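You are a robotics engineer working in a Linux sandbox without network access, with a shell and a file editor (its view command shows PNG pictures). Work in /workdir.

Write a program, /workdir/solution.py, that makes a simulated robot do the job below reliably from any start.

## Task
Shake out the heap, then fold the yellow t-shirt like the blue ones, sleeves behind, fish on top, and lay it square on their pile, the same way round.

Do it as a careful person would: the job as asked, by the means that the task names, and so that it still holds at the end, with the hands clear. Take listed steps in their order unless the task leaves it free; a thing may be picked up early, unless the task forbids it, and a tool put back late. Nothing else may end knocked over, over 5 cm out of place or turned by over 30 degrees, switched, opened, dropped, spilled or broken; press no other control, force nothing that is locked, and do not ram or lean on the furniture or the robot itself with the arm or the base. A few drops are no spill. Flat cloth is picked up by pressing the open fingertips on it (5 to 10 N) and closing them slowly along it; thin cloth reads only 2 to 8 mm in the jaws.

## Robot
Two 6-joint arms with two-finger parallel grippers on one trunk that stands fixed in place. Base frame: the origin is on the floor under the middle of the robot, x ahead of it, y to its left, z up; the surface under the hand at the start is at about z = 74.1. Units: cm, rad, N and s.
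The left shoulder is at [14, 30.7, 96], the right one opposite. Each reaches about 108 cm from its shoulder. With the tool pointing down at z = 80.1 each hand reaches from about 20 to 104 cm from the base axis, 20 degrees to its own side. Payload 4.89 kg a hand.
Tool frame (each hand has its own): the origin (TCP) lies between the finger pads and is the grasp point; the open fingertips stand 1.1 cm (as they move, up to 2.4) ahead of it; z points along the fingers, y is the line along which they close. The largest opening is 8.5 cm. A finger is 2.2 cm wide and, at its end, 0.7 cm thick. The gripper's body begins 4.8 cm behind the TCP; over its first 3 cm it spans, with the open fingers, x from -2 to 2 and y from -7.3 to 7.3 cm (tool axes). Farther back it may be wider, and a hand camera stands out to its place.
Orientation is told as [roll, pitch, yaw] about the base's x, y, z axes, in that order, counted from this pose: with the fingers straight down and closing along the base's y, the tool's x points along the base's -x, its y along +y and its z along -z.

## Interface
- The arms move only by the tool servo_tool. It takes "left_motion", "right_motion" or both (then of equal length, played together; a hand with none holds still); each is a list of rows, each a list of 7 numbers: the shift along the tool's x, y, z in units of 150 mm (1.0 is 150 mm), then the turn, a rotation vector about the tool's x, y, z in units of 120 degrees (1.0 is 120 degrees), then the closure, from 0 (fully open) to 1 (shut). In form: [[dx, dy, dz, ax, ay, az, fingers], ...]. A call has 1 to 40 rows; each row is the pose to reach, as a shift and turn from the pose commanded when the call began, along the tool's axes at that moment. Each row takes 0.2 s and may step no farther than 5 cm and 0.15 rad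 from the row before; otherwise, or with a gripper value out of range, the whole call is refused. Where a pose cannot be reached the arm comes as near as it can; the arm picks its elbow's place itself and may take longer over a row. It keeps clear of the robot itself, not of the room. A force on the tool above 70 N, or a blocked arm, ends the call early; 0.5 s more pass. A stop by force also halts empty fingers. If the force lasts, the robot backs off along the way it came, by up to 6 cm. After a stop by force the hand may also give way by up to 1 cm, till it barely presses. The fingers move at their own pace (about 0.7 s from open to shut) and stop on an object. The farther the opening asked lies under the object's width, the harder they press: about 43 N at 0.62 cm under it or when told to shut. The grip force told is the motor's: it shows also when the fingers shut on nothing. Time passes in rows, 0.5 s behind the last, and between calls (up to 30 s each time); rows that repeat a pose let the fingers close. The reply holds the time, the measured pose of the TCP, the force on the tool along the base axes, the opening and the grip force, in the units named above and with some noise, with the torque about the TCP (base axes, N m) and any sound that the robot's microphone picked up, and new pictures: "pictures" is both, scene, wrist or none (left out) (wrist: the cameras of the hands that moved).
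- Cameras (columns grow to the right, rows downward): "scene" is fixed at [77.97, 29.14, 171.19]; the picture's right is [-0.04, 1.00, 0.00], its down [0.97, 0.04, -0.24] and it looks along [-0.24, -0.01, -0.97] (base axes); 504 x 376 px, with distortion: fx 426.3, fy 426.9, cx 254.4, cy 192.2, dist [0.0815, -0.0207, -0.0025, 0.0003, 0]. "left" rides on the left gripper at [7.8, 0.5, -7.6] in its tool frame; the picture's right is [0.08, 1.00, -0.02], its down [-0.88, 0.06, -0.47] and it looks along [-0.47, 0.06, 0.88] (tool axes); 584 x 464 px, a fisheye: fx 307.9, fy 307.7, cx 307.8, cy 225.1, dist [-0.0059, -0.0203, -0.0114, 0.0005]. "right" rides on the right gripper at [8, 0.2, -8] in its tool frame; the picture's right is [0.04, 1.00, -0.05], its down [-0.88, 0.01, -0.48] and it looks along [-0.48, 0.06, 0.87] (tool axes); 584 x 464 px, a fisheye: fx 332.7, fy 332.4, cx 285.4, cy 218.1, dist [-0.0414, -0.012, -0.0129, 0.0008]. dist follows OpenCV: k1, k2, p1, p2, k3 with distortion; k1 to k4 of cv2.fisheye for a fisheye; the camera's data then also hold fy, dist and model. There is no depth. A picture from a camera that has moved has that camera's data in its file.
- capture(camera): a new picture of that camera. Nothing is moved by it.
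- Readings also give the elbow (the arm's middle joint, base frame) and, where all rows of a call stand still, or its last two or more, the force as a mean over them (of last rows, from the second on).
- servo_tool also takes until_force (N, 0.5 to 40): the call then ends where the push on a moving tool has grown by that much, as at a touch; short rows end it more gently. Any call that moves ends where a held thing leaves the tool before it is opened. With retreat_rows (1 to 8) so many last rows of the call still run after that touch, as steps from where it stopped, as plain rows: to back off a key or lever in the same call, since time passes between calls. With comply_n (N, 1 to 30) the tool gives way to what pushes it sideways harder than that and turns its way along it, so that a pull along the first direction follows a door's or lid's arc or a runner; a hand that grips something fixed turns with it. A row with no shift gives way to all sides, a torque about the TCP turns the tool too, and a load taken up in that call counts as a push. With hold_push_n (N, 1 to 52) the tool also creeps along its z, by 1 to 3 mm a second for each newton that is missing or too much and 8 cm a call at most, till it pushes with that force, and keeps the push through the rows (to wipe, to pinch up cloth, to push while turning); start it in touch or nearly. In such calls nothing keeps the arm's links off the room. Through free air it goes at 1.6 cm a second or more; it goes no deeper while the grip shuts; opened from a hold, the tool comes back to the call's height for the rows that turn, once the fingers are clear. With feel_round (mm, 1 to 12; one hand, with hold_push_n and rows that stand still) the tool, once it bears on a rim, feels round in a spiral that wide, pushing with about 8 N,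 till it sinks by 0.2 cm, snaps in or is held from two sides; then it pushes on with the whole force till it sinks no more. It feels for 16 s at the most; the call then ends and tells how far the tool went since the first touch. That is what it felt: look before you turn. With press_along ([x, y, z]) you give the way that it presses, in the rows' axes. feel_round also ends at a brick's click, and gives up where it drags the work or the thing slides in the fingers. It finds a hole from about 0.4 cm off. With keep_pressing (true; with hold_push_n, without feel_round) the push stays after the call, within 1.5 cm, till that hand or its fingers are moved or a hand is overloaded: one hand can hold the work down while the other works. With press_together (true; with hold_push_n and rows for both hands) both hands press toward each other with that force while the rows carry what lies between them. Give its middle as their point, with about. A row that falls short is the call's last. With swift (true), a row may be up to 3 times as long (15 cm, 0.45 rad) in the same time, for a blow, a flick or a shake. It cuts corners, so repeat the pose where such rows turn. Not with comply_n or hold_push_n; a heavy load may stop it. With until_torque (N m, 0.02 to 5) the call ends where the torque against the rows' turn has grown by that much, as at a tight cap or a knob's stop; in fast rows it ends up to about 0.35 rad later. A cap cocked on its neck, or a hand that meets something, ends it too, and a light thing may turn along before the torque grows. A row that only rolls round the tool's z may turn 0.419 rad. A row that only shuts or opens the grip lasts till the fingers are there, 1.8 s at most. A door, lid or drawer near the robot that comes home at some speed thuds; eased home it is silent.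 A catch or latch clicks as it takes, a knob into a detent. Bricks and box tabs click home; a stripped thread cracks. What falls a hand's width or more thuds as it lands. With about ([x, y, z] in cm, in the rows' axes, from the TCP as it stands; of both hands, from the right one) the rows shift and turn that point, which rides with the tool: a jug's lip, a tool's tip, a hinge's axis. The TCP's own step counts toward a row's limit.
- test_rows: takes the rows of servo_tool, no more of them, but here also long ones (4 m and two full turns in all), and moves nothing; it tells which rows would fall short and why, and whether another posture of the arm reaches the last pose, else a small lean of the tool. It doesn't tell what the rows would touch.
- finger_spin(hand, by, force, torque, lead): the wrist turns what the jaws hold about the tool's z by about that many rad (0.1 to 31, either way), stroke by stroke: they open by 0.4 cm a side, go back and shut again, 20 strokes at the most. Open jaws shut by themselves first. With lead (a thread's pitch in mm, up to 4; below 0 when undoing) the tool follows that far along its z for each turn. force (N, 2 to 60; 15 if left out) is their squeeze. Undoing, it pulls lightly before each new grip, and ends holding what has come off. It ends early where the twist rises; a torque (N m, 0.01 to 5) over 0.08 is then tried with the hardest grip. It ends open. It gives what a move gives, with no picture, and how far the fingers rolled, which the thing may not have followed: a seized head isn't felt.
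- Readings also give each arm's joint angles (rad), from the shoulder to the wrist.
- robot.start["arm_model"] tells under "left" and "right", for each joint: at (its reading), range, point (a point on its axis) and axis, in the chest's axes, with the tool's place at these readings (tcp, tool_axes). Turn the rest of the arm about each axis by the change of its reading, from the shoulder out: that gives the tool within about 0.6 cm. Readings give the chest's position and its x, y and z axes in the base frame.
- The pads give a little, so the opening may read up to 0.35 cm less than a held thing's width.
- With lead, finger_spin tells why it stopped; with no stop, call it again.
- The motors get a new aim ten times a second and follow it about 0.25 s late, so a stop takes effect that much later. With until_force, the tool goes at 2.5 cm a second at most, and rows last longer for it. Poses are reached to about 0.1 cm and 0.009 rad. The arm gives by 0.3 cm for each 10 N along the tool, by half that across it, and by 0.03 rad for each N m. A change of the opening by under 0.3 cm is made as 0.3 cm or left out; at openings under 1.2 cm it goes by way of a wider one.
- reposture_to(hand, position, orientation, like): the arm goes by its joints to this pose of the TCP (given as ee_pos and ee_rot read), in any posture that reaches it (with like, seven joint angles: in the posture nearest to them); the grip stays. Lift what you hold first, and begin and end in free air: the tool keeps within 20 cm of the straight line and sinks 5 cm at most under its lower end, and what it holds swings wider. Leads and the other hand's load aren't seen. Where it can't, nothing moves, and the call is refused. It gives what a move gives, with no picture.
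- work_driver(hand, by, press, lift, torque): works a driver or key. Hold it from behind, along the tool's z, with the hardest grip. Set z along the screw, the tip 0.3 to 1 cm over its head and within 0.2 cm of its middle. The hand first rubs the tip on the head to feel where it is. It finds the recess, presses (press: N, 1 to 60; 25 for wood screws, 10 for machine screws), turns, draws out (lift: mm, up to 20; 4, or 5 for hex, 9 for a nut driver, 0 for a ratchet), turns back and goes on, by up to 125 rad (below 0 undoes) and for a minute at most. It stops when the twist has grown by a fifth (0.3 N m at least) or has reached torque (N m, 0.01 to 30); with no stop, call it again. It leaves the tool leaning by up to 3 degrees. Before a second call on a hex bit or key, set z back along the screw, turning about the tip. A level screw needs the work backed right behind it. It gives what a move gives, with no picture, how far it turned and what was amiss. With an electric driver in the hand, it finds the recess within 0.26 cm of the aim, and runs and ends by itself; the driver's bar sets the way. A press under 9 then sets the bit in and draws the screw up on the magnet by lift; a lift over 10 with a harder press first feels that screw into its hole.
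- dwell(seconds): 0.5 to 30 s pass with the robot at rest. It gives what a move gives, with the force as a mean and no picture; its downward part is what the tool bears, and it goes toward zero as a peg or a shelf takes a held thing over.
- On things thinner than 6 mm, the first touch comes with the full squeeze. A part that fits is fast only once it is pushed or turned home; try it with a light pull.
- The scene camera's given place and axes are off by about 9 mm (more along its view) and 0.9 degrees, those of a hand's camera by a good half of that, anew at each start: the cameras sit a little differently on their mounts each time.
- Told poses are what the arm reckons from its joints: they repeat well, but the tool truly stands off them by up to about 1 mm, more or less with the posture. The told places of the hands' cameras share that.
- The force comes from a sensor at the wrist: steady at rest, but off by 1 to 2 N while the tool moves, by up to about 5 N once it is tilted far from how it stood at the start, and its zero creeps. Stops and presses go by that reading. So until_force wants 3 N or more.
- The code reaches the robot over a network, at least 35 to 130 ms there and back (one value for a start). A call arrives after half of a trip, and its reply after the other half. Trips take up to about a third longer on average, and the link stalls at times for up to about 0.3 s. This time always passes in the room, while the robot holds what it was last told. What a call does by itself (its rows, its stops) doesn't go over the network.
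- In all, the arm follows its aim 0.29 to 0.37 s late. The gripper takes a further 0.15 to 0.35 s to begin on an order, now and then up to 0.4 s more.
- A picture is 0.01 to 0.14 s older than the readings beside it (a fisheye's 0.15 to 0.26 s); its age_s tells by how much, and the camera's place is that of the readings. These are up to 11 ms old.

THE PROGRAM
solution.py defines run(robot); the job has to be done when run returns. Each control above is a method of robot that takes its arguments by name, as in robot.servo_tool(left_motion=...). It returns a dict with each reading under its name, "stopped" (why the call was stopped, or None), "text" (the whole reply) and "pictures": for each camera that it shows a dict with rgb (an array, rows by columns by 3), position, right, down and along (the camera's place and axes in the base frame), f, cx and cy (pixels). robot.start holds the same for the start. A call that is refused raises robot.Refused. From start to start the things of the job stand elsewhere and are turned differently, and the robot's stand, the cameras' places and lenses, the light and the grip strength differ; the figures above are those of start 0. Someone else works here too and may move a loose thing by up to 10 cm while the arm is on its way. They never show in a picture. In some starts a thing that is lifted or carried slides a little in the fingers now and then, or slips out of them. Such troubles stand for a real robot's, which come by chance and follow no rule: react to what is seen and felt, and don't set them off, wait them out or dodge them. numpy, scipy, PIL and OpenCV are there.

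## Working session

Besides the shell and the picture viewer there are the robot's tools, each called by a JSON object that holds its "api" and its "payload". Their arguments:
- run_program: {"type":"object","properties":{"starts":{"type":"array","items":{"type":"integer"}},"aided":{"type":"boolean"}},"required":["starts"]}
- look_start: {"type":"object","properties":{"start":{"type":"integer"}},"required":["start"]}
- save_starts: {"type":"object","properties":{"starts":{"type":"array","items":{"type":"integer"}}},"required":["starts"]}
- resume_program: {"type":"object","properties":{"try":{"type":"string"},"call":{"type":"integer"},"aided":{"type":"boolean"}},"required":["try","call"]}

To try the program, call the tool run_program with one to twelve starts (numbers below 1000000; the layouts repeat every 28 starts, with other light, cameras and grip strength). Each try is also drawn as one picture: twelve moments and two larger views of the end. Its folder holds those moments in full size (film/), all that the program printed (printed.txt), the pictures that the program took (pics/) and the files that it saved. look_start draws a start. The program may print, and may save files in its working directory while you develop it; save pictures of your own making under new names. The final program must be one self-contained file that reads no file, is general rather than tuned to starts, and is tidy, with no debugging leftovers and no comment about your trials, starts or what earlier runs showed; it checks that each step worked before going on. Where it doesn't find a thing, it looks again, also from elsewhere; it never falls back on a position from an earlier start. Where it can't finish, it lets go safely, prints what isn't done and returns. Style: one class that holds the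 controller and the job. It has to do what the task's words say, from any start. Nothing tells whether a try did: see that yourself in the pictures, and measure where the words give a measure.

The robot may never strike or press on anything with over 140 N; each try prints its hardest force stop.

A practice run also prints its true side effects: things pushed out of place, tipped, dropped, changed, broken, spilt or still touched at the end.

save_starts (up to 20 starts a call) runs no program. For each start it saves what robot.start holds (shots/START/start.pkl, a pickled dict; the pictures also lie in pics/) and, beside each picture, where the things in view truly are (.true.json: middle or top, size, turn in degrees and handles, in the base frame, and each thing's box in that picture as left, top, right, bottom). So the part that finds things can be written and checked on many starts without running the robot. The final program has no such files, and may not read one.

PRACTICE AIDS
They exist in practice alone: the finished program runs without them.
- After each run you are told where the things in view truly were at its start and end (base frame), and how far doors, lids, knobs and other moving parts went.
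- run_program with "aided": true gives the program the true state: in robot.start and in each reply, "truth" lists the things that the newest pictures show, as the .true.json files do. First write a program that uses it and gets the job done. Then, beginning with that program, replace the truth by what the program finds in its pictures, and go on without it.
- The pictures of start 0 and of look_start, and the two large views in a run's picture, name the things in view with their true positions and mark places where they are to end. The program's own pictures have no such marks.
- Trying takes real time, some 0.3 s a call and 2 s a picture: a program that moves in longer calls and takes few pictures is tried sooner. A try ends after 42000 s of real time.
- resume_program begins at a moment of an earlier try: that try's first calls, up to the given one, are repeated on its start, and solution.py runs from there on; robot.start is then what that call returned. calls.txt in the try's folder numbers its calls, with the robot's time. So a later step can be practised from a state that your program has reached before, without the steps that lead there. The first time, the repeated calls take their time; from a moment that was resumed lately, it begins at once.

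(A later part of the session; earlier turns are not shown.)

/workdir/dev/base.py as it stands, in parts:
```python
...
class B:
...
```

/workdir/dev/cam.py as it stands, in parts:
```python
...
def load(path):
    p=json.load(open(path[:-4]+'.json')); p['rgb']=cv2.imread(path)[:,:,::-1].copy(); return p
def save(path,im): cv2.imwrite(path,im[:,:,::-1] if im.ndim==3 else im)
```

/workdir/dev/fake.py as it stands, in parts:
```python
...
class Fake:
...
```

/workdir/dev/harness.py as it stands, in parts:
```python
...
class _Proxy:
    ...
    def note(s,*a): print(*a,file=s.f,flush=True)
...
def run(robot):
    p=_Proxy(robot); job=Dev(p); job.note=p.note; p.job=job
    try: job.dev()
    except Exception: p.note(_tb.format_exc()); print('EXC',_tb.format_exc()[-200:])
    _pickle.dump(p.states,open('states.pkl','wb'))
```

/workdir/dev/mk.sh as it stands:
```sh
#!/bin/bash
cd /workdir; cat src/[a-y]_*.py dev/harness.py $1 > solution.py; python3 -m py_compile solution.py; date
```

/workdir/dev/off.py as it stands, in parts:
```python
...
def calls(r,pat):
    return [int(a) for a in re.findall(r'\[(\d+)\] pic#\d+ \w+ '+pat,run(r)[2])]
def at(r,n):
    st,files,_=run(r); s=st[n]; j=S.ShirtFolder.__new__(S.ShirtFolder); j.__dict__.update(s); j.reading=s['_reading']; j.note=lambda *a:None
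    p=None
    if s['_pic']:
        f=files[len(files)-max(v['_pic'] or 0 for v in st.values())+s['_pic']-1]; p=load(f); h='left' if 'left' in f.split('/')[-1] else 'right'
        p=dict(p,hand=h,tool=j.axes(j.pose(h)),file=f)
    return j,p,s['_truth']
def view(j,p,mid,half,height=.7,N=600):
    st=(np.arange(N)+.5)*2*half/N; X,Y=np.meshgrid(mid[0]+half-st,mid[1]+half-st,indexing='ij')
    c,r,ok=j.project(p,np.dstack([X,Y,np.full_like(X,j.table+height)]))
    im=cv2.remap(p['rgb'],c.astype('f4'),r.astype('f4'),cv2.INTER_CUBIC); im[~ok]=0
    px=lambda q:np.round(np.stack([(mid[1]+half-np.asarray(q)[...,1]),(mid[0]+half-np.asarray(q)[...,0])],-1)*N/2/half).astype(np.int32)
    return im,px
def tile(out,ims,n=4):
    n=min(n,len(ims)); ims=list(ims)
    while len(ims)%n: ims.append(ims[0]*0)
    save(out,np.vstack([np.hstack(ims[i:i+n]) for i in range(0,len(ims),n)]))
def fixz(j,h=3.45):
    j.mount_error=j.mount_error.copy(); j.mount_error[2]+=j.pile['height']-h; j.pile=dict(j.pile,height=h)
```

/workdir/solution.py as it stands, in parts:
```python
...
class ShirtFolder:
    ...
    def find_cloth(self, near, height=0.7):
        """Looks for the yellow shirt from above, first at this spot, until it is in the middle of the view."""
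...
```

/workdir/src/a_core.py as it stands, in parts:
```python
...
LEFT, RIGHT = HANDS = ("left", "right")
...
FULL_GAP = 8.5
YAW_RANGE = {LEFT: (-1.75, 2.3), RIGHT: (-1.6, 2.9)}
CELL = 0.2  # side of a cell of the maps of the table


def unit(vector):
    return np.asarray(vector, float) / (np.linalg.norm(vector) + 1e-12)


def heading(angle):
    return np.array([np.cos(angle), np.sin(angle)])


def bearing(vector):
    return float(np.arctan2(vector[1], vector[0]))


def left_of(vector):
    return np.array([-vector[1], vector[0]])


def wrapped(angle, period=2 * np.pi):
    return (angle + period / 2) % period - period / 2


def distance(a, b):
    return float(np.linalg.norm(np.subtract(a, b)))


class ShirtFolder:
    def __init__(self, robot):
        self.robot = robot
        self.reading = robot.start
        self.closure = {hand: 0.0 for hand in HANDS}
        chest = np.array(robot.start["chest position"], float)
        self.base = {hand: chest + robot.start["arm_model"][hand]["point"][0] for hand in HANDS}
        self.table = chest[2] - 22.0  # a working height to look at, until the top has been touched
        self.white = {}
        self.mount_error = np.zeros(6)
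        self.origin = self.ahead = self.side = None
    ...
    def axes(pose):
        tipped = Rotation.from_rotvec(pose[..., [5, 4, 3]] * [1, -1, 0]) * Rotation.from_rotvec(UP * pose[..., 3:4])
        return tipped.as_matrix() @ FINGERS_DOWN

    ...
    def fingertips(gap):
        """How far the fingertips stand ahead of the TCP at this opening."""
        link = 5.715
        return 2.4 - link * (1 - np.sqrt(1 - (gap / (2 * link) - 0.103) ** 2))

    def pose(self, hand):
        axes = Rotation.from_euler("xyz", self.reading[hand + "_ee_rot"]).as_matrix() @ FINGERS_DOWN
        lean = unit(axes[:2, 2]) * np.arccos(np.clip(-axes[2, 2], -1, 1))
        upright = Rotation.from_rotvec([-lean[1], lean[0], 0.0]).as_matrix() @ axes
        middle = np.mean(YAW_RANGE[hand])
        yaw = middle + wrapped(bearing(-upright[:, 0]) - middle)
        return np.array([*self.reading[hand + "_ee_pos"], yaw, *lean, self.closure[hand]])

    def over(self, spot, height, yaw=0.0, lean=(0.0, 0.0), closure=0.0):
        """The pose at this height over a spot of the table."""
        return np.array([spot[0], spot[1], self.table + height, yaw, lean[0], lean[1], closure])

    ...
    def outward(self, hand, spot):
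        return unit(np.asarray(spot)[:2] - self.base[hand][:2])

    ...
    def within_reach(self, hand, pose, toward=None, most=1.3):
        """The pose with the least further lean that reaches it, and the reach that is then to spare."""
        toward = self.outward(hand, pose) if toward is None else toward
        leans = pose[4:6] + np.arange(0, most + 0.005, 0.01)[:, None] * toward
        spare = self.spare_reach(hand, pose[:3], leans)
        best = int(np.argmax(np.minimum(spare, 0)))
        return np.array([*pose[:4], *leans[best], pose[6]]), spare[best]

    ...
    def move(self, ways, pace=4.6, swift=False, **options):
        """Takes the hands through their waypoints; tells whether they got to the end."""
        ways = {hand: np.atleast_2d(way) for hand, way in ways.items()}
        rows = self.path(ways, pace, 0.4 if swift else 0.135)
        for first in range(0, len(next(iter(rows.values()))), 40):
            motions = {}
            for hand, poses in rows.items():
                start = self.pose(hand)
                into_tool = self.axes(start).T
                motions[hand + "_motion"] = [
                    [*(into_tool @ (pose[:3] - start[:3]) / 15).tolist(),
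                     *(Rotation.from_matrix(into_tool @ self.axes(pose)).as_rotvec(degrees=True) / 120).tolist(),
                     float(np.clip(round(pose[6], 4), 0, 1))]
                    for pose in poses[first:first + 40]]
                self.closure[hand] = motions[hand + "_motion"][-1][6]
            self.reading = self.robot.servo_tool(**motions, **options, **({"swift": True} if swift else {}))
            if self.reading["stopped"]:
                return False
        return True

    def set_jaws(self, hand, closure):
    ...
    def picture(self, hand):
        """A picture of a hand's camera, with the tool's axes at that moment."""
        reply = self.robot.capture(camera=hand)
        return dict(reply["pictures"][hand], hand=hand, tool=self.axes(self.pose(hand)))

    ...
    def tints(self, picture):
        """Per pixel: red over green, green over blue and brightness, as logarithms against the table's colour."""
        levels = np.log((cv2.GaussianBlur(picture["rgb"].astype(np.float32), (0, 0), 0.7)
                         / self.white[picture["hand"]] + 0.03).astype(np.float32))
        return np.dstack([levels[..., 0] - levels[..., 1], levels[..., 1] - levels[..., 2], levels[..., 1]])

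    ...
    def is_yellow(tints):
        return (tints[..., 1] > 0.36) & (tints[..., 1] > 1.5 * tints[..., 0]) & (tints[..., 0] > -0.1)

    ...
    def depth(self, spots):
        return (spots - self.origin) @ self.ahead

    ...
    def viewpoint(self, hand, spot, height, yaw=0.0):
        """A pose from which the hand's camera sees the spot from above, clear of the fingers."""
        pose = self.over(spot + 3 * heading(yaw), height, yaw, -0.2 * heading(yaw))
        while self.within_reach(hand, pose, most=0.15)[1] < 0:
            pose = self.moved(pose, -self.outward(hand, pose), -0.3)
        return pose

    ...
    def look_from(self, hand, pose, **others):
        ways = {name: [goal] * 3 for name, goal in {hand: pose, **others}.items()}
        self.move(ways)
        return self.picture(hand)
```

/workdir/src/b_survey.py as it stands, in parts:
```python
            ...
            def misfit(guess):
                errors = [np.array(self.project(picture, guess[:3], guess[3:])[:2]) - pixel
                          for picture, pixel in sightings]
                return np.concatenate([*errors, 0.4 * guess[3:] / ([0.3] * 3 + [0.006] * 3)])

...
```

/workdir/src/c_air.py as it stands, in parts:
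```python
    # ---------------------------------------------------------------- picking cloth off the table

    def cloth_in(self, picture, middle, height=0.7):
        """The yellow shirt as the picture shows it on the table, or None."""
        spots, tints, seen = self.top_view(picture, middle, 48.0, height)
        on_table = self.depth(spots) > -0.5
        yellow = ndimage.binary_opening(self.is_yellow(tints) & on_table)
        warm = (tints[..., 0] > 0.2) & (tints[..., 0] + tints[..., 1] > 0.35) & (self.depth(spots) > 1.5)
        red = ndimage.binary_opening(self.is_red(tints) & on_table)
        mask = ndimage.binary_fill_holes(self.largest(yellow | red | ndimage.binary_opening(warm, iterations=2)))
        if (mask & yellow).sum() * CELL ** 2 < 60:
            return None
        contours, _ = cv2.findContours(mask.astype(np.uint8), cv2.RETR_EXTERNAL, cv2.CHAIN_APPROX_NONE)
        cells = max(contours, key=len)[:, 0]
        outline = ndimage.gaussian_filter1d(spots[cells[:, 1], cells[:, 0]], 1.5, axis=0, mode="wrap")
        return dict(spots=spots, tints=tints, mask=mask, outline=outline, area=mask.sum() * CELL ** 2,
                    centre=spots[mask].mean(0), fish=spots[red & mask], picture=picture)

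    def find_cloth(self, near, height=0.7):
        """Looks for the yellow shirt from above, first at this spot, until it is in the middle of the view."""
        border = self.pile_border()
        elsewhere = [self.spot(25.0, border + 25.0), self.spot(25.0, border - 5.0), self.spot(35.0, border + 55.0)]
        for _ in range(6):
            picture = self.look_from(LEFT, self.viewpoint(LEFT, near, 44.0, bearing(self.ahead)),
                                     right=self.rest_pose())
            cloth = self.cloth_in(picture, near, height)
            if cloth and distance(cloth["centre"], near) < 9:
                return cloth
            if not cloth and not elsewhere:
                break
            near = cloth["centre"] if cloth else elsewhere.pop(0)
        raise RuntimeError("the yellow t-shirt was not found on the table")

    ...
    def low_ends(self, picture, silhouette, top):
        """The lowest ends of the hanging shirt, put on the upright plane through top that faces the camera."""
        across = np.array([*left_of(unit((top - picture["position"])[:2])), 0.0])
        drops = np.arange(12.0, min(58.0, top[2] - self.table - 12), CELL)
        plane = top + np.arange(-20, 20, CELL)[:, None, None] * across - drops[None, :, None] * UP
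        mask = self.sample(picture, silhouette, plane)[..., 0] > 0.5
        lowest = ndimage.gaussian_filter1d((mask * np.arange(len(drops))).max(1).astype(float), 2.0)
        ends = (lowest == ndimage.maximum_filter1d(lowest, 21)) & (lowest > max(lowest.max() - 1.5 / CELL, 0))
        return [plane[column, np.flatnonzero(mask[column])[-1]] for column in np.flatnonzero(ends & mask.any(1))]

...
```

View /workdir/v/a.png

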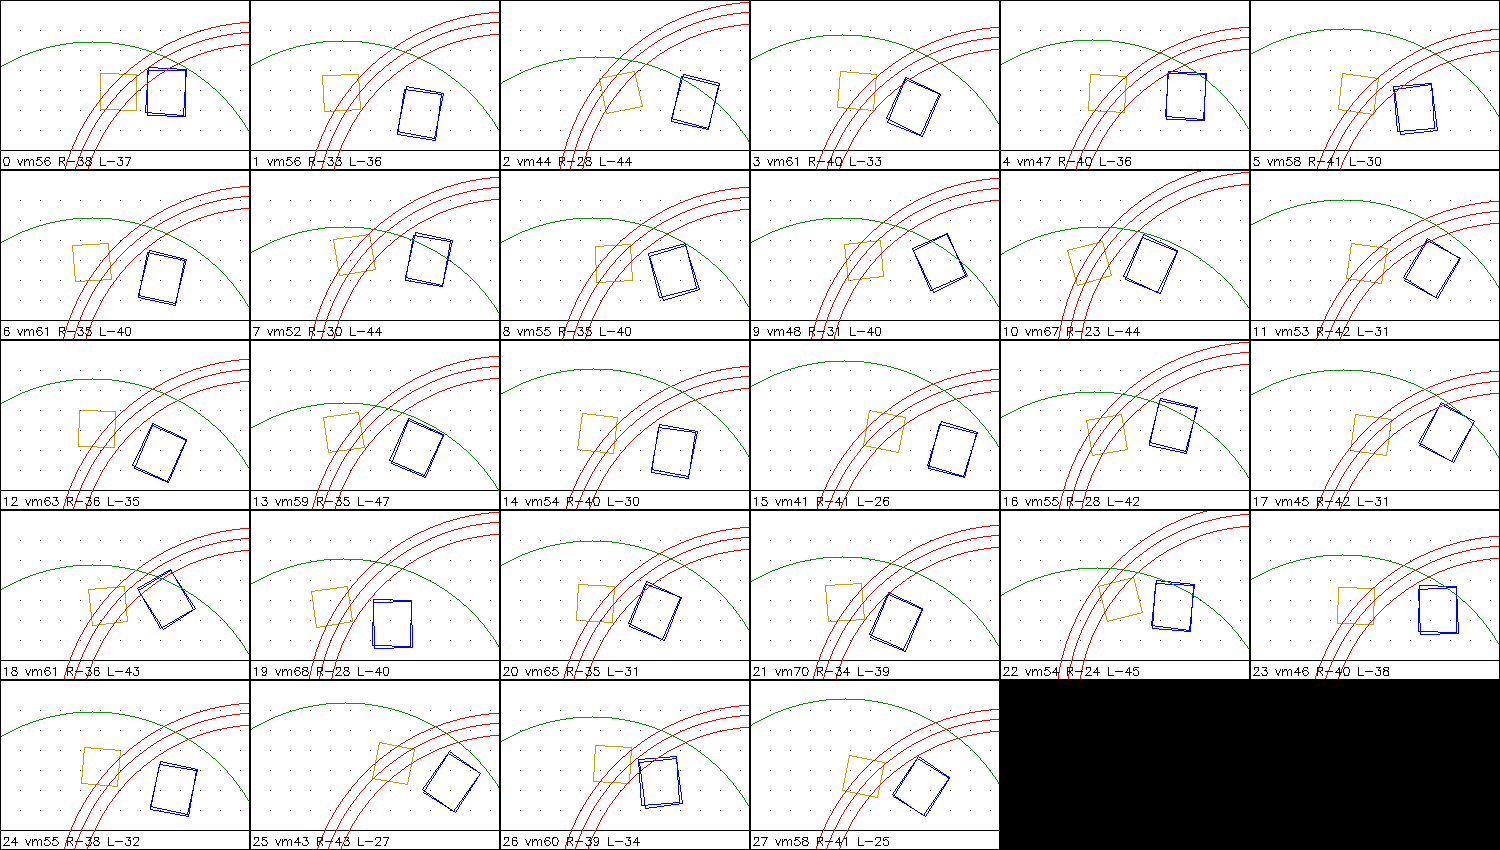

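```bash
cd /workdir && python3 - <<'EOF'
import re
s=open('src/a_core.py').read()
s=s.replace('''CELL = 0.2  # side of a cell of the maps of the table
''','''CELL = 0.2  # side of a cell of the maps of the table

# One half of a t-shirt's outline, from the nape to the hem: across from its middle, and up from its hem.
# It is that of a shirt that folds to FOLDED_LENGTH, and is scaled to what is seen.
NAPE, COLLAR, SHOULDER, SLEEVE_TIP, CUFF, ARMPIT, HEM_CORNER, HEM = HALF_SHIRT = np.array(
    [[0.0, 41.0], [5.4, 42.3], [13.8, 38.7], [23.4, 31.4], [19.0, 25.1], [15.6, 26.0], [15.8, 0.0], [0.0, 0.0]])
FOLDED_LENGTH = 22.2
''')
s=s.replace('''

class ShirtFolder:''','''

def resampled(line, step):
    run = np.concatenate([[0], np.cumsum(np.linalg.norm(np.diff(line, axis=0), axis=1))])
    return np.stack([np.interp(np.arange(0, run[-1], step), run, column) for column in np.transpose(line)], 1)


def both_sides(half):
    return np.vstack([half[:0:-1] * [-1, 1], half])


def placed(frame, points):
    """Where points of the shirt lie, given its frame [x and y of the hem's middle, bearing of the collar, scale]."""
    up = heading(frame[2])
    return frame[:2] + frame[3] * np.asarray(points) @ [-left_of(up), up]


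def unplaced(frame, spots):
    up = heading(frame[2])
    return (spots - frame[:2]) @ np.transpose([-left_of(up), up]) / frame[3]


class ShirtFolder:''')
s=s.replace('''            if self.reading["stopped"]:
                return False
        return True
''','''            if self.reading["stopped"] or any(distance(self.pose(hand)[:3], poses[first:first + 40][-1][:3]) > 1.5
                                              for hand, poses in rows.items()):
                return False
        return True
''')
open('src/a_core.py','w').write(s)
s=open('src/c_air.py').read()
s=open('src/b_survey.py').read()+s
i=s.index('    # ---------------------------------------------------------------- picking cloth'); 
print(open('src/c_air.py').read()[:200])
s=open('src/c_air.py').read()
s=s.replace('''        outline = ndimage.gaussian_filter1d(spots[cells[:, 1], cells[:, 0]], 1.5, axis=0, mode="wrap")
''','''        outline = resampled(ndimage.gaussian_filter1d(spots[cells[:, 1], cells[:, 0]], 1.5, axis=0, mode="wrap"), 0.4)
        if cv2.contourArea(outline.astype(np.float32), True) > 0:
            outline = outline[::-1]
''')
open('src/c_air.py','w').write(s)
EOF
cat > src/d_flat.py <<'EOF'

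    # ---------------------------------------------------------------- laying flat

    @staticmethod
    def fitted(frame, points, outline, scaled=False):
        """The frame that brings these points of the shirt nearest to the outline, and how far each stays off."""
        tree = cKDTree(resampled(outline, 0.1))

        def misses(guess):
            return tree.query(placed(np.append(guess, frame[len(guess):]), points))[0]

        fit = optimize.least_squares(misses, frame[:3 + scaled], loss="cauchy", f_scale=0.4,
                                     x_scale=[1, 1, 0.03, 0.03][:3 + scaled], diff_step=1e-4, max_nfev=40)
        return np.append(fit.x, frame[len(fit.x):]), misses(fit.x)

    def find_neck(self, cloth):
        """The frame of the shirt's top where its outline shows the neck between the shoulders, and the misfit."""
        outline, scale = cloth["outline"], self.pile["length"] / FOLDED_LENGTH
        half = resampled([NAPE, NAPE + [3.6, 0.0], COLLAR, SHOULDER, SLEEVE_TIP, CUFF], 0.4 / scale)
        top = both_sides(half[:42])
        windows = outline[(np.arange(len(outline))[:, None] + np.arange(len(top))) % len(outline)] @ [1, 1j]
        model = scale * (top - top.mean(0)) @ [1, 1j]
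        middles = windows.mean(1)
        turns = np.exp(1j * np.angle((windows - middles[:, None]) @ model.conj()))
        rough = np.abs(windows - middles[:, None] - turns[:, None] * model).mean(1)
        starts = np.flatnonzero(rough == ndimage.minimum_filter1d(rough, 9, mode="wrap"))
        found = []
        for start in starts[np.argsort(rough[starts])[:5]]:
            for index in (start + np.array([-5, 0, 5])) % len(outline):
                hem = middles[index] - turns[index] * scale * (top.mean(0) @ [1, 1j])
                frame = np.array([hem.real, hem.imag, np.angle(turns[index]) + np.pi / 2, scale])
                frame, misses = self.fitted(frame, top, outline)
                notch = self.fitted(frame, both_sides(half[:21]), outline)[1].mean()
                sleeves = [np.minimum(cKDTree(outline).query(placed(frame, half[42:] * [side, 1]))[0], 3).mean()
                           for side in (-1, 1)]
                found.append((misses.mean() + 2 * notch + 0.1 * min(sleeves), frame, (misses.mean(), notch, min(sleeves))))
        found.sort(key=lambda entry: entry[0])
        return found
EOF
echo "class Dev(ShirtFolder): pass" > dev/x0.py; dev/mk.sh dev/x0.py
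cat > dev/t5.py <<'EOF'
from off import *
import time
ims=[]
for r in sorted(glob.glob('runs/008*')):
    for c in calls(r,'find_cloth')[1:]:
        j,p,t=at(r,c); fixz(j); cl=j.cloth_in(p,np.array(p['position'][:2])+[5,0]); t0=time.time(); F=j.find_neck(cl)
        im,px=view(j,p,cl['centre'],30,N=300); cv2.polylines(im,[px(cl['outline'])],True,(255,255,255))
        cv2.polylines(im,[px(S.placed(F[0][1],S.both_sides(S.HALF_SHIRT)))],True,(255,0,0))
        other=[f for f in F if S.distance(S.placed(f[1],S.NAPE),t['neck'][:2])>4]
        print(r,c,round(F[0][0],2),np.round(F[0][2],2),'err',round(S.distance(S.placed(F[0][1],S.NAPE),t['neck'][:2]),1),'| false',other and (round(other[0][0],2),np.round(other[0][2],2)),round(time.time()-t0,1))
        cv2.putText(im,f"{r[9:]} {F[0][0]:.2f}",(4,292),0,.5,(0,0,255)); ims.append(im)
tile('v/a.png',ims,6)
EOF
python3 dev/t5.py | sed 's/np.float64//g'
```

```text
    # ---------------------------------------------------------------- picking cloth off the table

    def cloth_in(self, picture, middle, height=0.7):
        """The yellow shirt as the picture show
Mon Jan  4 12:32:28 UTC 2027
runs/008_start0 49 1.34 [0.47 0.36 1.47] err 4.5 | false ((1.34), array([0.47, 0.36, 1.47])) 0.2
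runs/008_start10 49 1.04 [0.54 0.23 0.47] err 1.5 | false ((1.23), array([0.61, 0.23, 1.59])) 0.2
runs/008_start10 57 1.07 [0.32 0.31 1.39] err 0.7 | false ((1.52), array([0.55, 0.35, 2.68])) 0.2
runs/008_start12 49 1.27 [0.36 0.4  1.22] err 11.3 | false ((1.27), array([0.36, 0.4 , 1.22])) 0.2
runs/008_start12 57 1.1 [0.46 0.27 1.  ] err 8.1 | false ((1.1), array([0.46, 0.27, 1.  ])) 0.2
runs/008_start15 49 0.93 [0.33 0.28 0.33] err 0.9 | false ((1.49), array([0.41, 0.48, 1.26])) 0.2
runs/008_start15 57 1.32 [0.39 0.38 1.67] err 0.8 | false ((1.6), array([0.61, 0.38, 2.38])) 0.2
runs/008_start18 49 1.2 [0.4  0.29 2.09] err 16.9 | false ((1.2), array([0.4 , 0.29, 2.09])) 0.2
runs/008_start18 51 1.17 [0.43 0.3  1.46] err 0.6 | false ((1.18), array([0.39, 0.29, 2.06])) 0.2
runs/008_start18 59 1.8 [0.84 0.36 2.31] err 9.0 | false ((1.8), array([0.84, 0.36, 2.31])) 0.2
runs/008_start2 49 0.95 [0.39 0.24 0.82] err 1.0 | false ((1.12), array([0.33, 0.3 , 1.9 ])) 0.2
runs/008_start2 57 0.98 [0.29 0.29 1.16] err 0.5 | false ((1.73), array([0.62, 0.44, 2.37])) 0.2
runs/008_start21 49 1.62 [0.89 0.26 2.14] err 28.6 | false ((1.62), array([0.89, 0.26, 2.14])) 0.2
runs/008_start21 51 1.68 [0.89 0.28 2.28] err 11.4 | false ((1.68), array([0.89, 0.28, 2.28])) 0.2
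runs/008_start3 49 1.05 [0.34 0.33 0.53] err 0.9 | false ((1.27), array([0.35, 0.38, 1.63])) 0.2
runs/008_start3 57 1.5 [0.52 0.41 1.61] err 6.0 | false ((1.5), array([0.52, 0.41, 1.61])) 0.1
runs/008_start3 59 1.53 [0.56 0.39 1.81] err 6.1 | false ((1.53), array([0.56, 0.39, 1.81])) 0.1
runs/008_start4 25 2.54 [1.38 0.43 2.99] err 14.9 | false ((2.54), array([1.38, 0.43, 2.99])) 0.1
runs/008_start4 51 0.79 [0.31 0.19 1.09] err 0.6 | false ((1.19), array([0.34, 0.32, 1.97])) 0.2
runs/008_start4 59 1.22 [0.69 0.14 2.52] err 24.7 | false ((1.22), array([0.69, 0.14, 2.52])) 0.2
runs/008_start6 49 1.72 [1.   0.23 2.62] err 11.9 | false ((1.72), array([1.  , 0.23, 2.62])) 0.2
runs/008_start8 49 1.14 [0.36 0.31 1.64] err 12.4 | false ((1.14), array([0.36, 0.31, 1.64])) 0.2
runs/008_start8 57 1.38 [0.58 0.35 1.04] err 3.6 | false ((1.44), array([0.6 , 0.35, 1.34])) 0.2
```

View /workdir/v/a.png

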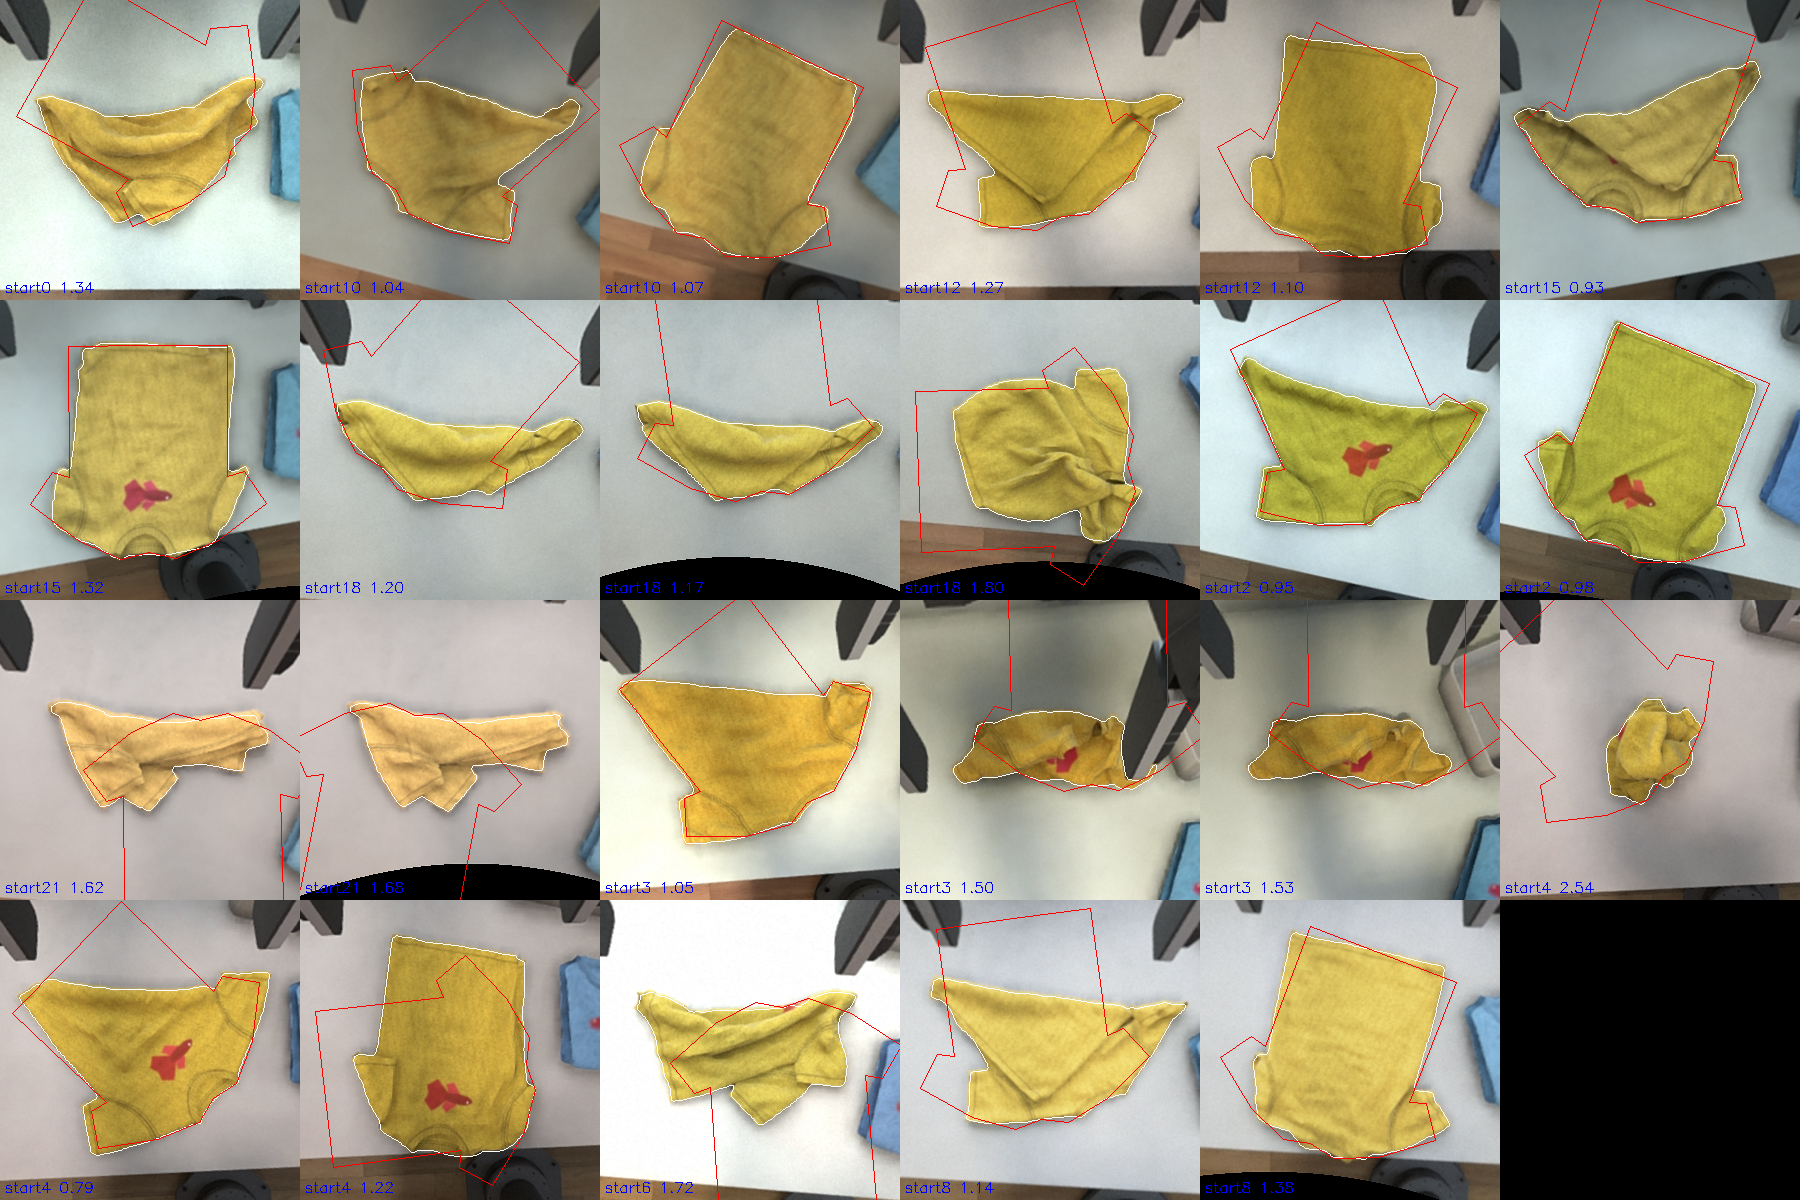

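```bash
cd /workdir && python3 - <<'EOF'
s=open('src/c_air.py').read()
s=s.replace('''        yellow = ndimage.binary_opening(self.is_yellow(tints) & on_table)
''','''        overhanging = (self.depth(spots) > -8) & (tints[..., 1] > 0.55) & (tints[..., 1] > 2.2 * tints[..., 0])
        yellow = ndimage.binary_opening(self.is_yellow(tints) & (on_table | overhanging))
''')
open('src/c_air.py','w').write(s)
EOF
cat > src/d_flat.py <<'EOF'

    # ---------------------------------------------------------------- laying flat

    @staticmethod
    def fitted(frame, points, outline):
        """The frame near this one that brings the points of the shirt onto the outline."""
        dense = resampled(outline, 0.1)
        normals = np.gradient(ndimage.gaussian_filter1d(dense, 5, axis=0), axis=0)[:, ::-1] * [10, -10]
        tree, scale = cKDTree(dense), frame[3]
        for spread in np.repeat([2.0, 1.0, 0.5], 4):
            spots = placed(frame, points)
            misses, nearest = tree.query(spots)
            normal, arm = normals[nearest], spots - frame[:2]
            slopes = np.column_stack([normal, (normal * left_of(arm.T).T).sum(1), (normal * arm).sum(1)])
            weight = 1 / (1 + (misses / spread) ** 2)
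            errors = ((dense[nearest] - spots) * normal).sum(1)
            frame = frame + np.linalg.lstsq(np.vstack([slopes * weight[:, None], np.diag([0.1, 0.1, 1.0, 60.0])]),
                                            [*(errors * weight), 0, 0, 0, 60.0 * (scale - frame[3])], rcond=None)[0]
        return frame

    @staticmethod
    def misfit(frame, line, outline):
        """How far a stretch of the shirt's edge lies from the outline, on average."""
        return np.minimum(cKDTree(outline).query(placed(frame, resampled(line, 0.4)))[0], 3.0).mean()

    def match(self, cloth, line):
        """The frame in which this stretch of the shirt's edge best follows the outline, and its misfit."""
        outline, scale = cloth["outline"], self.pile["length"] / FOLDED_LENGTH
        points = resampled(line, 0.4 / scale)
        windows = outline[(np.arange(len(outline))[:, None] + np.arange(len(points))) % len(outline)] @ [1, 1j]
        model = scale * (points - points.mean(0)) @ [1, 1j]
        middles = windows.mean(1)
        turns = np.exp(1j * np.angle((windows - middles[:, None]) @ model.conj()))
        hems = middles - turns * scale * (points.mean(0) @ [1, 1j])
        rough = np.abs(windows - middles[:, None] - turns[:, None] * model).mean(1)
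        starts = np.flatnonzero(rough == ndimage.minimum_filter1d(rough, 9, mode="wrap"))
        frames = [self.fitted(np.array([hems[start].real, hems[start].imag, np.angle(1j * turns[start]), scale]),
                              points, outline) for start in starts[np.argsort(rough[starts])[:6]]]
        return min(((frame, self.misfit(frame, line, outline)) for frame in frames), key=lambda fit: fit[1])

    def find_top(self, cloth):
        """The frame of the shirt's top, from its shoulders and one sleeve, and its misfit."""
        line = np.array([*both_sides(HALF_SHIRT[:3]), SLEEVE_TIP, CUFF, ARMPIT, (ARMPIT + HEM_CORNER) / 2])
        return min((self.match(cloth, stretch) for stretch in (line, line[::-1] * [-1, 1])), key=lambda fit: fit[1])

    def find_body(self, cloth):
        """The frame of the shirt lying open, from all of its edge but the sleeves, and its misfit."""
        body, top = both_sides(HALF_SHIRT[:4:-1])[::-1], both_sides(HALF_SHIRT[:3])
        frame = self.match(cloth, body)[0]
        frame = self.fitted(frame, np.vstack([resampled(body, 0.4), resampled(top, 0.4)]), cloth["outline"])
        return frame, max(self.misfit(frame, line, cloth["outline"]) for line in (body, top))
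EOF
dev/mk.sh dev/x0.py
cat > dev/t5.py <<'EOF'
from off import *
import time
ims=[]; big=np.full((1000,1200,3),255,'u1'); bp=lambda q:np.round(np.stack([600+20*q[:,0],950-20*q[:,1]],1)).astype(np.int32)
for r in sorted(sum([glob.glob(a) for a in sys.argv[1:]],[])):
    for c in calls(r,'find_cloth')[1:]:
        j,p,t=at(r,c)
        if '008_' in r: fixz(j)
        cl=j.cloth_in(p,np.array(p['position'][:2])+[5,0])
        if not cl: continue
        t0=time.time(); F=j.find_top(cl); B=j.find_body(cl)
        im,px=view(j,p,cl['centre'],30,N=300); cv2.polylines(im,[px(cl['outline'])],True,(255,255,255))
        cv2.polylines(im,[px(S.placed(F[0],S.both_sides(S.HALF_SHIRT)))],True,(255,0,0))
        if B[1]<1.2: cv2.polylines(im,[px(S.placed(B[0],S.both_sides(S.HALF_SHIRT)))],True,(0,0,255))
        e=lambda f:t and round(S.distance(S.placed(f,S.NAPE),t['neck'][:2]),1)
        print(r[5:],c,'top',round(F[1],2),e(F[0]),F[0][3].round(2),'body',round(B[1],2),e(B[0]),B[0][3].round(2),'area',round(cl['area']))
        cv2.putText(im,f"{r[9:]} c{c} {F[1]:.2f} {B[1]:.2f}",(4,292),0,.5,(0,0,255)); ims.append(im)
        for f,m in(F,B):
            if m<.6: cv2.polylines(big,[bp(S.unplaced(f,cl['outline'])*f[3])],True,(0,150,0) if f is F[0] else (0,0,255))
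cv2.polylines(big,[bp(S.both_sides(S.HALF_SHIRT))],True,(255,0,0),2); save('v/b.png',big)
tile('v/a.png',ims,6)
EOF
python3 dev/t5.py 'runs/008*' | sed 's/np.float64//g'
```

```text
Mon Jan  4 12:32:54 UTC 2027
008_start0 49 top 1.11 18.9 0.99 body 2.49 13.7 0.98 area 728
008_start10 49 top 0.68 0.6 1.0 body 3.0 37.7 1.0 area 868
008_start10 57 top 0.54 0.5 1.0 body 0.48 0.6 0.98 area 1293
008_start12 49 top 0.5 2.1 0.99 body 3.0 39.2 0.99 area 862
008_start12 57 top 0.72 2.5 0.99 body 1.02 1.8 0.97 area 1315
008_start15 49 top 0.4 0.9 1.01 body 3.0 38.8 1.01 area 887
008_start15 57 top 0.7 2.8 1.0 body 0.46 0.7 1.0 area 1340
008_start18 49 top 1.25 18.9 1.01 body 3.0 41.1 1.01 area 545
008_start18 51 top 1.28 18.8 1.01 body 3.0 40.8 1.02 area 536
008_start18 59 top 0.96 6.0 1.02 body 3.0 19.4 1.05 area 947
008_start2 49 top 0.44 1.6 1.02 body 3.0 39.8 1.02 area 967
008_start2 57 top 0.46 0.3 1.02 body 0.38 0.5 1.0 area 1357
008_start21 49 top 1.15 2.0 1.0 body 3.0 27.6 1.01 area 523
008_start21 51 top 1.15 1.8 1.0 body 3.0 27.9 1.02 area 519
008_start3 49 top 0.34 1.1 1.01 body 1.96 19.3 0.98 area 1065
008_start3 57 top 1.01 15.8 0.99 body 3.0 31.9 0.99 area 419
008_start3 59 top 1.09 6.7 1.0 body 3.0 33.7 0.99 area 431
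008_start4 25 top 1.56 22.3 0.99 body 3.0 39.0 0.99 area 265
008_start4 51 top 0.48 2.0 0.99 body 1.97 17.7 0.97 area 1109
008_start4 59 top 0.9 0.9 0.99 body 0.9 0.8 0.99 area 1219
008_start6 49 top 1.27 26.7 1.0 body 3.0 32.8 0.99 area 726
008_start8 49 top 0.52 1.7 1.0 body 3.0 39.9 0.99 area 893
008_start8 57 top 0.42 1.1 0.99 body 0.57 1.2 0.99 area 1325
```

View /workdir/v/b.png

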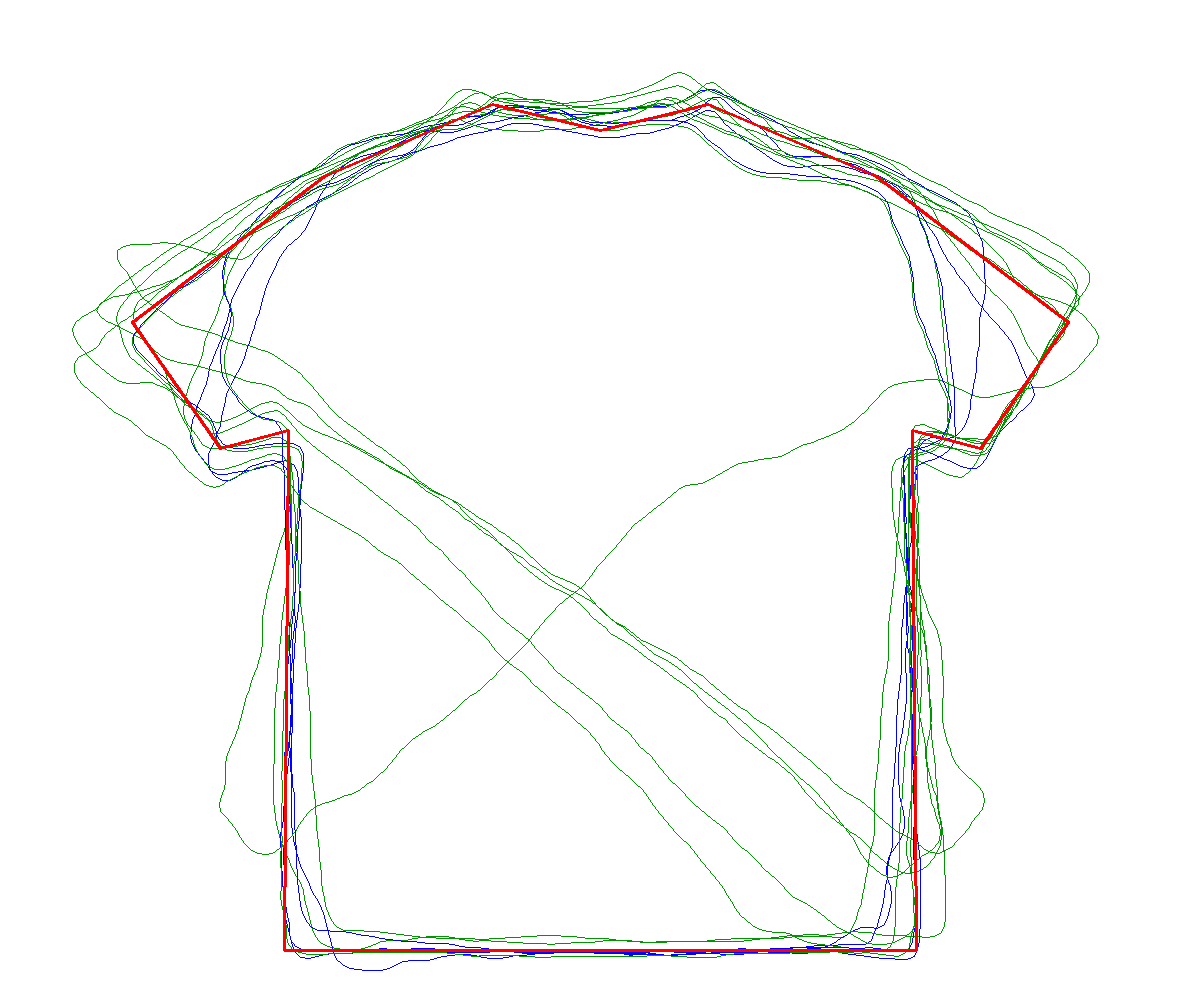

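```bash
cd /workdir && python3 - <<'EOF'
s=open('src/a_core.py').read()
s=s.replace("[[0.0, 41.0], [5.4, 42.3], [13.8, 38.7], [23.4, 31.4], [19.0, 25.1], [15.6, 26.0], [15.8, 0.0], [0.0, 0.0]]","[[0.0, 41.3], [5.4, 42.5], [13.8, 39.0], [23.8, 32.0], [19.1, 24.8], [15.5, 25.4], [15.7, 0.0], [0.0, 0.0]]")
s=s.replace('''    @staticmethod
    def moved(''','''    def tips_over(self, spot, height, yaw, lean=(0.0, 0.0), gap=0.0):
        """The pose that has the middle of the fingertips at this height over a spot of the table."""
        pose = self.over(spot, height, yaw, lean, 1 - gap / FULL_GAP)
        pose[:3] -= self.fingertips(gap) * self.axes(pose)[:, 2]
        return pose

    @staticmethod
    def moved(''')
open('src/a_core.py','w').write(s)
s=open('dev/harness.py').read()
s=s.replace("p=_Proxy(robot); job=Dev(p); job.note=p.note; p.job=job","""p=_Proxy(robot)
    if '_STATE' in globals():
        import base64; job=Dev.__new__(Dev); job.__dict__.update({k:v for k,v in _pickle.loads(base64.b64decode(_STATE)).items() if k[0]!='_'}); job.robot=p; job.reading=robot.start
    else: job=Dev(p)
    job.note=p.note; p.job=job""")
open('dev/harness.py','w').write(s)
EOF
cat > dev/mk.sh <<'EOF'
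#!/bin/bash
# mk.sh dev/xN.py [run call]
cd /workdir; cat src/[a-y]_*.py dev/harness.py $1 > solution.py
if [ -n "$2" ]; then python3 -c "
import pickle,base64
print('_STATE=',base64.b64encode(pickle.dumps(pickle.load(open('runs/$2/states.pkl','rb'))[$3])))" >> solution.py; fi
python3 -m py_compile solution.py; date
EOF
cat > dev/x2.py <<'EOF'
class Dev(ShirtFolder):
    def sweep(s,hand,edge,inward,depth,yaw,lean,floor=0.0,thick=0.3):
        """rows: inner finger stays at depth, outer sweeps in"""
        gap=depth+1.2; tilt=np.linalg.norm(lean); scoop=thick/gap*0.7; L=np.array(lean)+scoop*inward
        h=floor+0.05+1.1*np.sin(tilt)
        P=lambda g,up=0,rub=0: s.tips_over(edge+(depth-g/2)*inward+rub*left_of(inward),h+scoop*(g/2+.7)+up,yaw,L,g)
        return [P(gap,13),P(gap,8)],[P(gap,3),P(gap,.8),P(gap)]+[P(gap*k,0,.06*(-1)**i) for i,k in enumerate((.8,.6,.4,.2,0,0,0))]+[P(0,.15),P(0,1.5)]
    def reachlean(s,hand,spot,yaw,least=0):
        t=heading(yaw)*np.sign(heading(yaw)@s.outward(hand,spot)) if not least else heading(yaw)
        for k in np.arange(least,.75,.05):
            if s.within_reach(hand,s.tips_over(spot,.3,yaw,k*t),most=0)[1]>.5: return k*t
        s.note('no reach',hand,spot); return least*t
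    def side_fold(s,edge,inward,d,depth,end):
        yaw=wrapped(bearing(inward)-np.pi/2,np.pi); lean=s.reachlean(LEFT,edge,yaw)
        a,b=s.sweep(LEFT,edge,inward,depth,yaw,lean)
        s.move({LEFT:a,RIGHT:[s.eye]*2}); s.move({LEFT:b}); s.picture(RIGHT); s.picture(LEFT)
        line=edge+d*inward; r=d-depth; way=[]
        for th in (.6,1.2,1.8,2.4,2.8):
            way.append(s.tips_over(line-inward*r*np.cos(th),max(end,.85*r*np.sin(th)+.5),yaw,lean-inward*.55*th/2.8))
        s.move({LEFT:way}); s.picture(RIGHT)
        tip=line-inward*r*np.cos(2.8); L=lean-inward*.55
        s.move({LEFT:[s.tips_over(tip+k*inward,end+u,yaw,L,2.5) for k,u in((0,.5),(.1,.7),(.2,.9),(.4,1.0),(1.5,1.8),(3,4),(4,10))]}); s.picture(RIGHT)
    def edge(s,c,f,side,y0,y1):
        q=unplaced(f,c['outline']); k=(q[:,1]>y0)&(q[:,1]<y1)&(q[:,0]*side>0); return np.median(q[k,0])
    def report(s,c,f):
        q=unplaced(f,c['outline']); s.note('EDGES',[[round(float(s.edge(c,f,side,y-1,y+1)),1) for y in range(2,40,5)] for side in(-1,1)],q[:,1].min().round(1),q[:,1].max().round(1))
    def dev(s):
        s.mount_error[2]+=s.pile['height']-3.45; s.pile['height']=3.45
        c=s.find_cloth(np.array([66.,31.])); f,m=s.find_body(c); s.note('frame',f,m); up=heading(f[2]); X=-left_of(up)
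        s.eye=s.over([47,2],15,.75,1.15*heading(.75))
        for side in(-1,1):
            for y,depth,end in((29,2.5,2.0),(3.5,2.0,1.5)):
                x=s.edge(c,f,side,y-1,y+1); s.note('fold',side,y,x)
                full=15.7 if y<20 else abs(x)
                if abs(x)>13.5: s.side_fold(placed(f,[x,y]),-side*X,abs(x)-8.8,depth,end)
                c=s.find_cloth(placed(f,[0,21])); s.report(c,f)
        # cross fold
        q=unplaced(f,c['outline']); A={};B={};C={};D={}
        for h,side in((LEFT,1),(RIGHT,-1)):
            x=s.edge(c,f,side,2,5)-2.6*side; y=np.median(q[(abs(q[:,0]-x)<1)&(q[:,1]<10),1]); e=placed(f,[x,y]); yaw=bearing(-side*X)
            lean=s.reachlean(h,e,yaw,.25); A[h],B[h]=s.sweep(h,e,up,2.8,yaw,lean,thick=.5); l2=.25*heading(yaw)
            C[h]=[s.tips_over(placed(f,[x+(6.6*side-x)*k,yy]),z,yaw,lean+(l2-lean)*k-up*.5*k) for yy,z,k in((7,7,.2),(14,12,.4),(22,12,.6),(30,8,.8),(36.2,3,1))]
            D[h]=[s.tips_over(placed(f,[6.6*side,36.2+k]),3+u,yaw,l2-up*.5,2.5) for k,u in((0,.5),(.1,.7),(.2,.9),(.4,1.0),(1.5,1.6),(3.5,3),(5,10))]
        s.move({RIGHT:s.moved(A[RIGHT][0],rise=10),LEFT:s.moved(A[LEFT][0],10*X,10)})
        if not s.move(A): return
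        s.move(B); s.picture(LEFT); s.move(C); s.picture(LEFT); s.move(D)
        c=s.find_cloth(placed(f,[0,30]),1.5); s.report(c,f)
        s.move({RIGHT:s.eye}); s.picture(RIGHT)
        # transfer
        q=unplaced(f,c['outline']); P=s.pile; al=P['along']; far=P['centre']+al*P['length']/2; E={}; top=P['height']
        for h,side in((LEFT,1),(RIGHT,-1)):
            x=s.edge(c,f,side,33,37)-2.6*side; y=np.median(q[(abs(q[:,0]-x)<1)&(q[:,1]>30),1]); e=placed(f,[x,y]); yaw=bearing(-side*X); s.note('grip',x,y)
            lean=s.reachlean(h,e,yaw,.25); A[h],B[h]=s.sweep(h,e,-up,4.2,yaw,lean,thick=.9); l2=.25*heading(yaw)
            C[h]=[s.tips_over(placed(f,[x,yy]),z,yaw,l2) for yy,z in((35,8),(30,16),(25,23))]
            y2=bearing(-side*left_of(al)); l3=.25*heading(y2); g=far-al*(42.3-y+4.2)+left_of(al)*x
            D[h]=[s.tips_over(g-al*k,top+z,y2,l3) for k,z in((20,23),(19,17),(13,14),(6,8.5),(0,2.5))]
            E[h]=[s.tips_over(g+al*k,top+2.5+u,y2,l3,3.5) for k,u in((.5,0),(1,0),(1.5,0),(2,0),(3.5,.2),(5.5,1),(6,4),(5,12))]
        s.move({RIGHT:s.moved(A[RIGHT][0],rise=10),LEFT:s.moved(A[LEFT][0],10*X,10)})
        if not s.move(A): return
        s.move(B); s.picture(LEFT); s.move(C); s.picture(LEFT); s.picture(RIGHT); s.move(D); s.picture(LEFT); s.move(E)
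        c=s.find_cloth(P['centre'],5); s.look_from(LEFT,s.viewpoint(LEFT,P['centre'],26,0))
EOF
dev/mk.sh dev/x2.py 008_start8 56
cat > dev/t6.py <<'EOF'
# dry run of a resume script on the kinematic stand-in
from off import *
from fake import Fake
n,r,c=int(sys.argv[1]),sys.argv[2],int(sys.argv[3])
j0,p,t=at(r,c); f=Fake(n); j=S.Dev(f); j.__dict__.update({k:v for k,v in j0.__dict__.items() if k not in('reading',)}); j.note=print
j.picture=lambda h:p
j.dev(); print(f.warn,f.st['time'])
EOF
python3 dev/t6.py 8 008_start8 57
```

```text
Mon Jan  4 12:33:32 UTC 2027
frame [86.52905306 27.7175908   2.91527441  0.99295998] 0.626165786923488
fold -1 29 -22.348711975390067
EDGES [[-15.9, -16.0, -15.9, -15.5, -15.3, -20.2, -22.8, -16.6], [15.9, 15.7, 15.7, 15.6, 15.3, 17.5, 15.9, 14.7]] -0.1 42.5
fold -1 3.5 -15.973993329879258
EDGES [[-15.9, -16.0, -15.9, -15.5, -15.3, -20.2, -22.8, -16.6], [15.9, 15.7, 15.7, 15.6, 15.3, 17.5, 15.9, 14.7]] -0.1 42.5
fold 1 29 16.97951152493498
EDGES [[-15.9, -16.0, -15.9, -15.5, -15.3, -20.2, -22.8, -16.6], [15.9, 15.7, 15.7, 15.6, 15.3, 17.5, 15.9, 14.7]] -0.1 42.5
fold 1 3.5 15.79739387390112
EDGES [[-15.9, -16.0, -15.9, -15.5, -15.3, -20.2, -22.8, -16.6], [15.9, 15.7, 15.7, 15.6, 15.3, 17.5, 15.9, 14.7]] -0.1 42.5
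EDGES [[-15.6, -15.7, -15.7, -15.3, -15.1, -20.0, -22.0, -16.1], [15.6, 15.5, 15.4, 15.4, 15.0, 17.2, 15.7, 14.4]] 0.2 42.3
grip 12.405139501054611 38.47584976326959
grip -15.867353557668674 37.050257905300896
[('dev<<module>', {'near': -1.6}), ('dev<<module>', {'near': -1.6}), ('find_cloth<dev', {'near': 2.1})] 108.8
```

```bash
cd /workdir && sed -i 's/yaw,\.25)/yaw,.35)/g; s/=\.25\*heading/=.35*heading/g' dev/x2.py && dev/mk.sh dev/x2.py 008_start8 56 && python3 dev/t6.py 8 008_start8 57 | tail -1; sed -n 55,58p runs/008_start8/calls.txt | cut -c1-150
```

```text
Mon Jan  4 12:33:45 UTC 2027
[('dev<<module>', {'near': 2.3}), ('dev<<module>', {'near': 2.2})] 108.8
55 119.5 s servo_tool
56 124.3 s servo_tool
57 124.3 s capture
```

{"api": "resume_program", "payload": {"try": "runs/008_start8", "call": 56, "aided": true}}

```text
start 8: the program ran to its end; ended at 225 s after 63 calls; force stops 0; side effects: none; picture: runs/009_start8/film.png
truly, at the start (base frame, cm): yellow t-shirt middle [73.2, 27.6, 76.6], its own corners (two of the hem, then the upper outer ends) [[81.7, 25.0, 73.8], [76.2, 26.7, 73.7], [73.5, 37.0, 73.7], [81.1, 19.4, 74.2]], the middle of its top edge [65.5, 28.8, 73.7], 20% lying open; folded blue t-shirt middle [67.0, -2.4, 76.7], turned -76.0 degrees; folded blue t-shirt middle [68.0, -1.3, 74.6], turned -79.0 degrees
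truly, at the end (base frame, cm): yellow t-shirt middle [65.3, -3.4, 79.3], its own corners (two of the hem, then the upper outer ends) [[72.6, 3.8, 79.6], [76.9, -6.6, 78.4], [63.9, -0.2, 80.5], [63.6, 3.5, 79.5]], the middle of its top edge [76.0, -0.7, 78.0], 27% lying open; folded blue t-shirt middle [67.0, -2.4, 76.7], turned -76.0 degrees; folded blue t-shirt middle [68.0, -1.3, 74.6], turned -79.0 degrees; sewing basket middle [105.3, -7.2, 77.1], turned 91.0 degrees
  return _methods._mean(a, axis=axis, dtype=dtype,
  ret = ret.dtype.type(ret / rcount)
```

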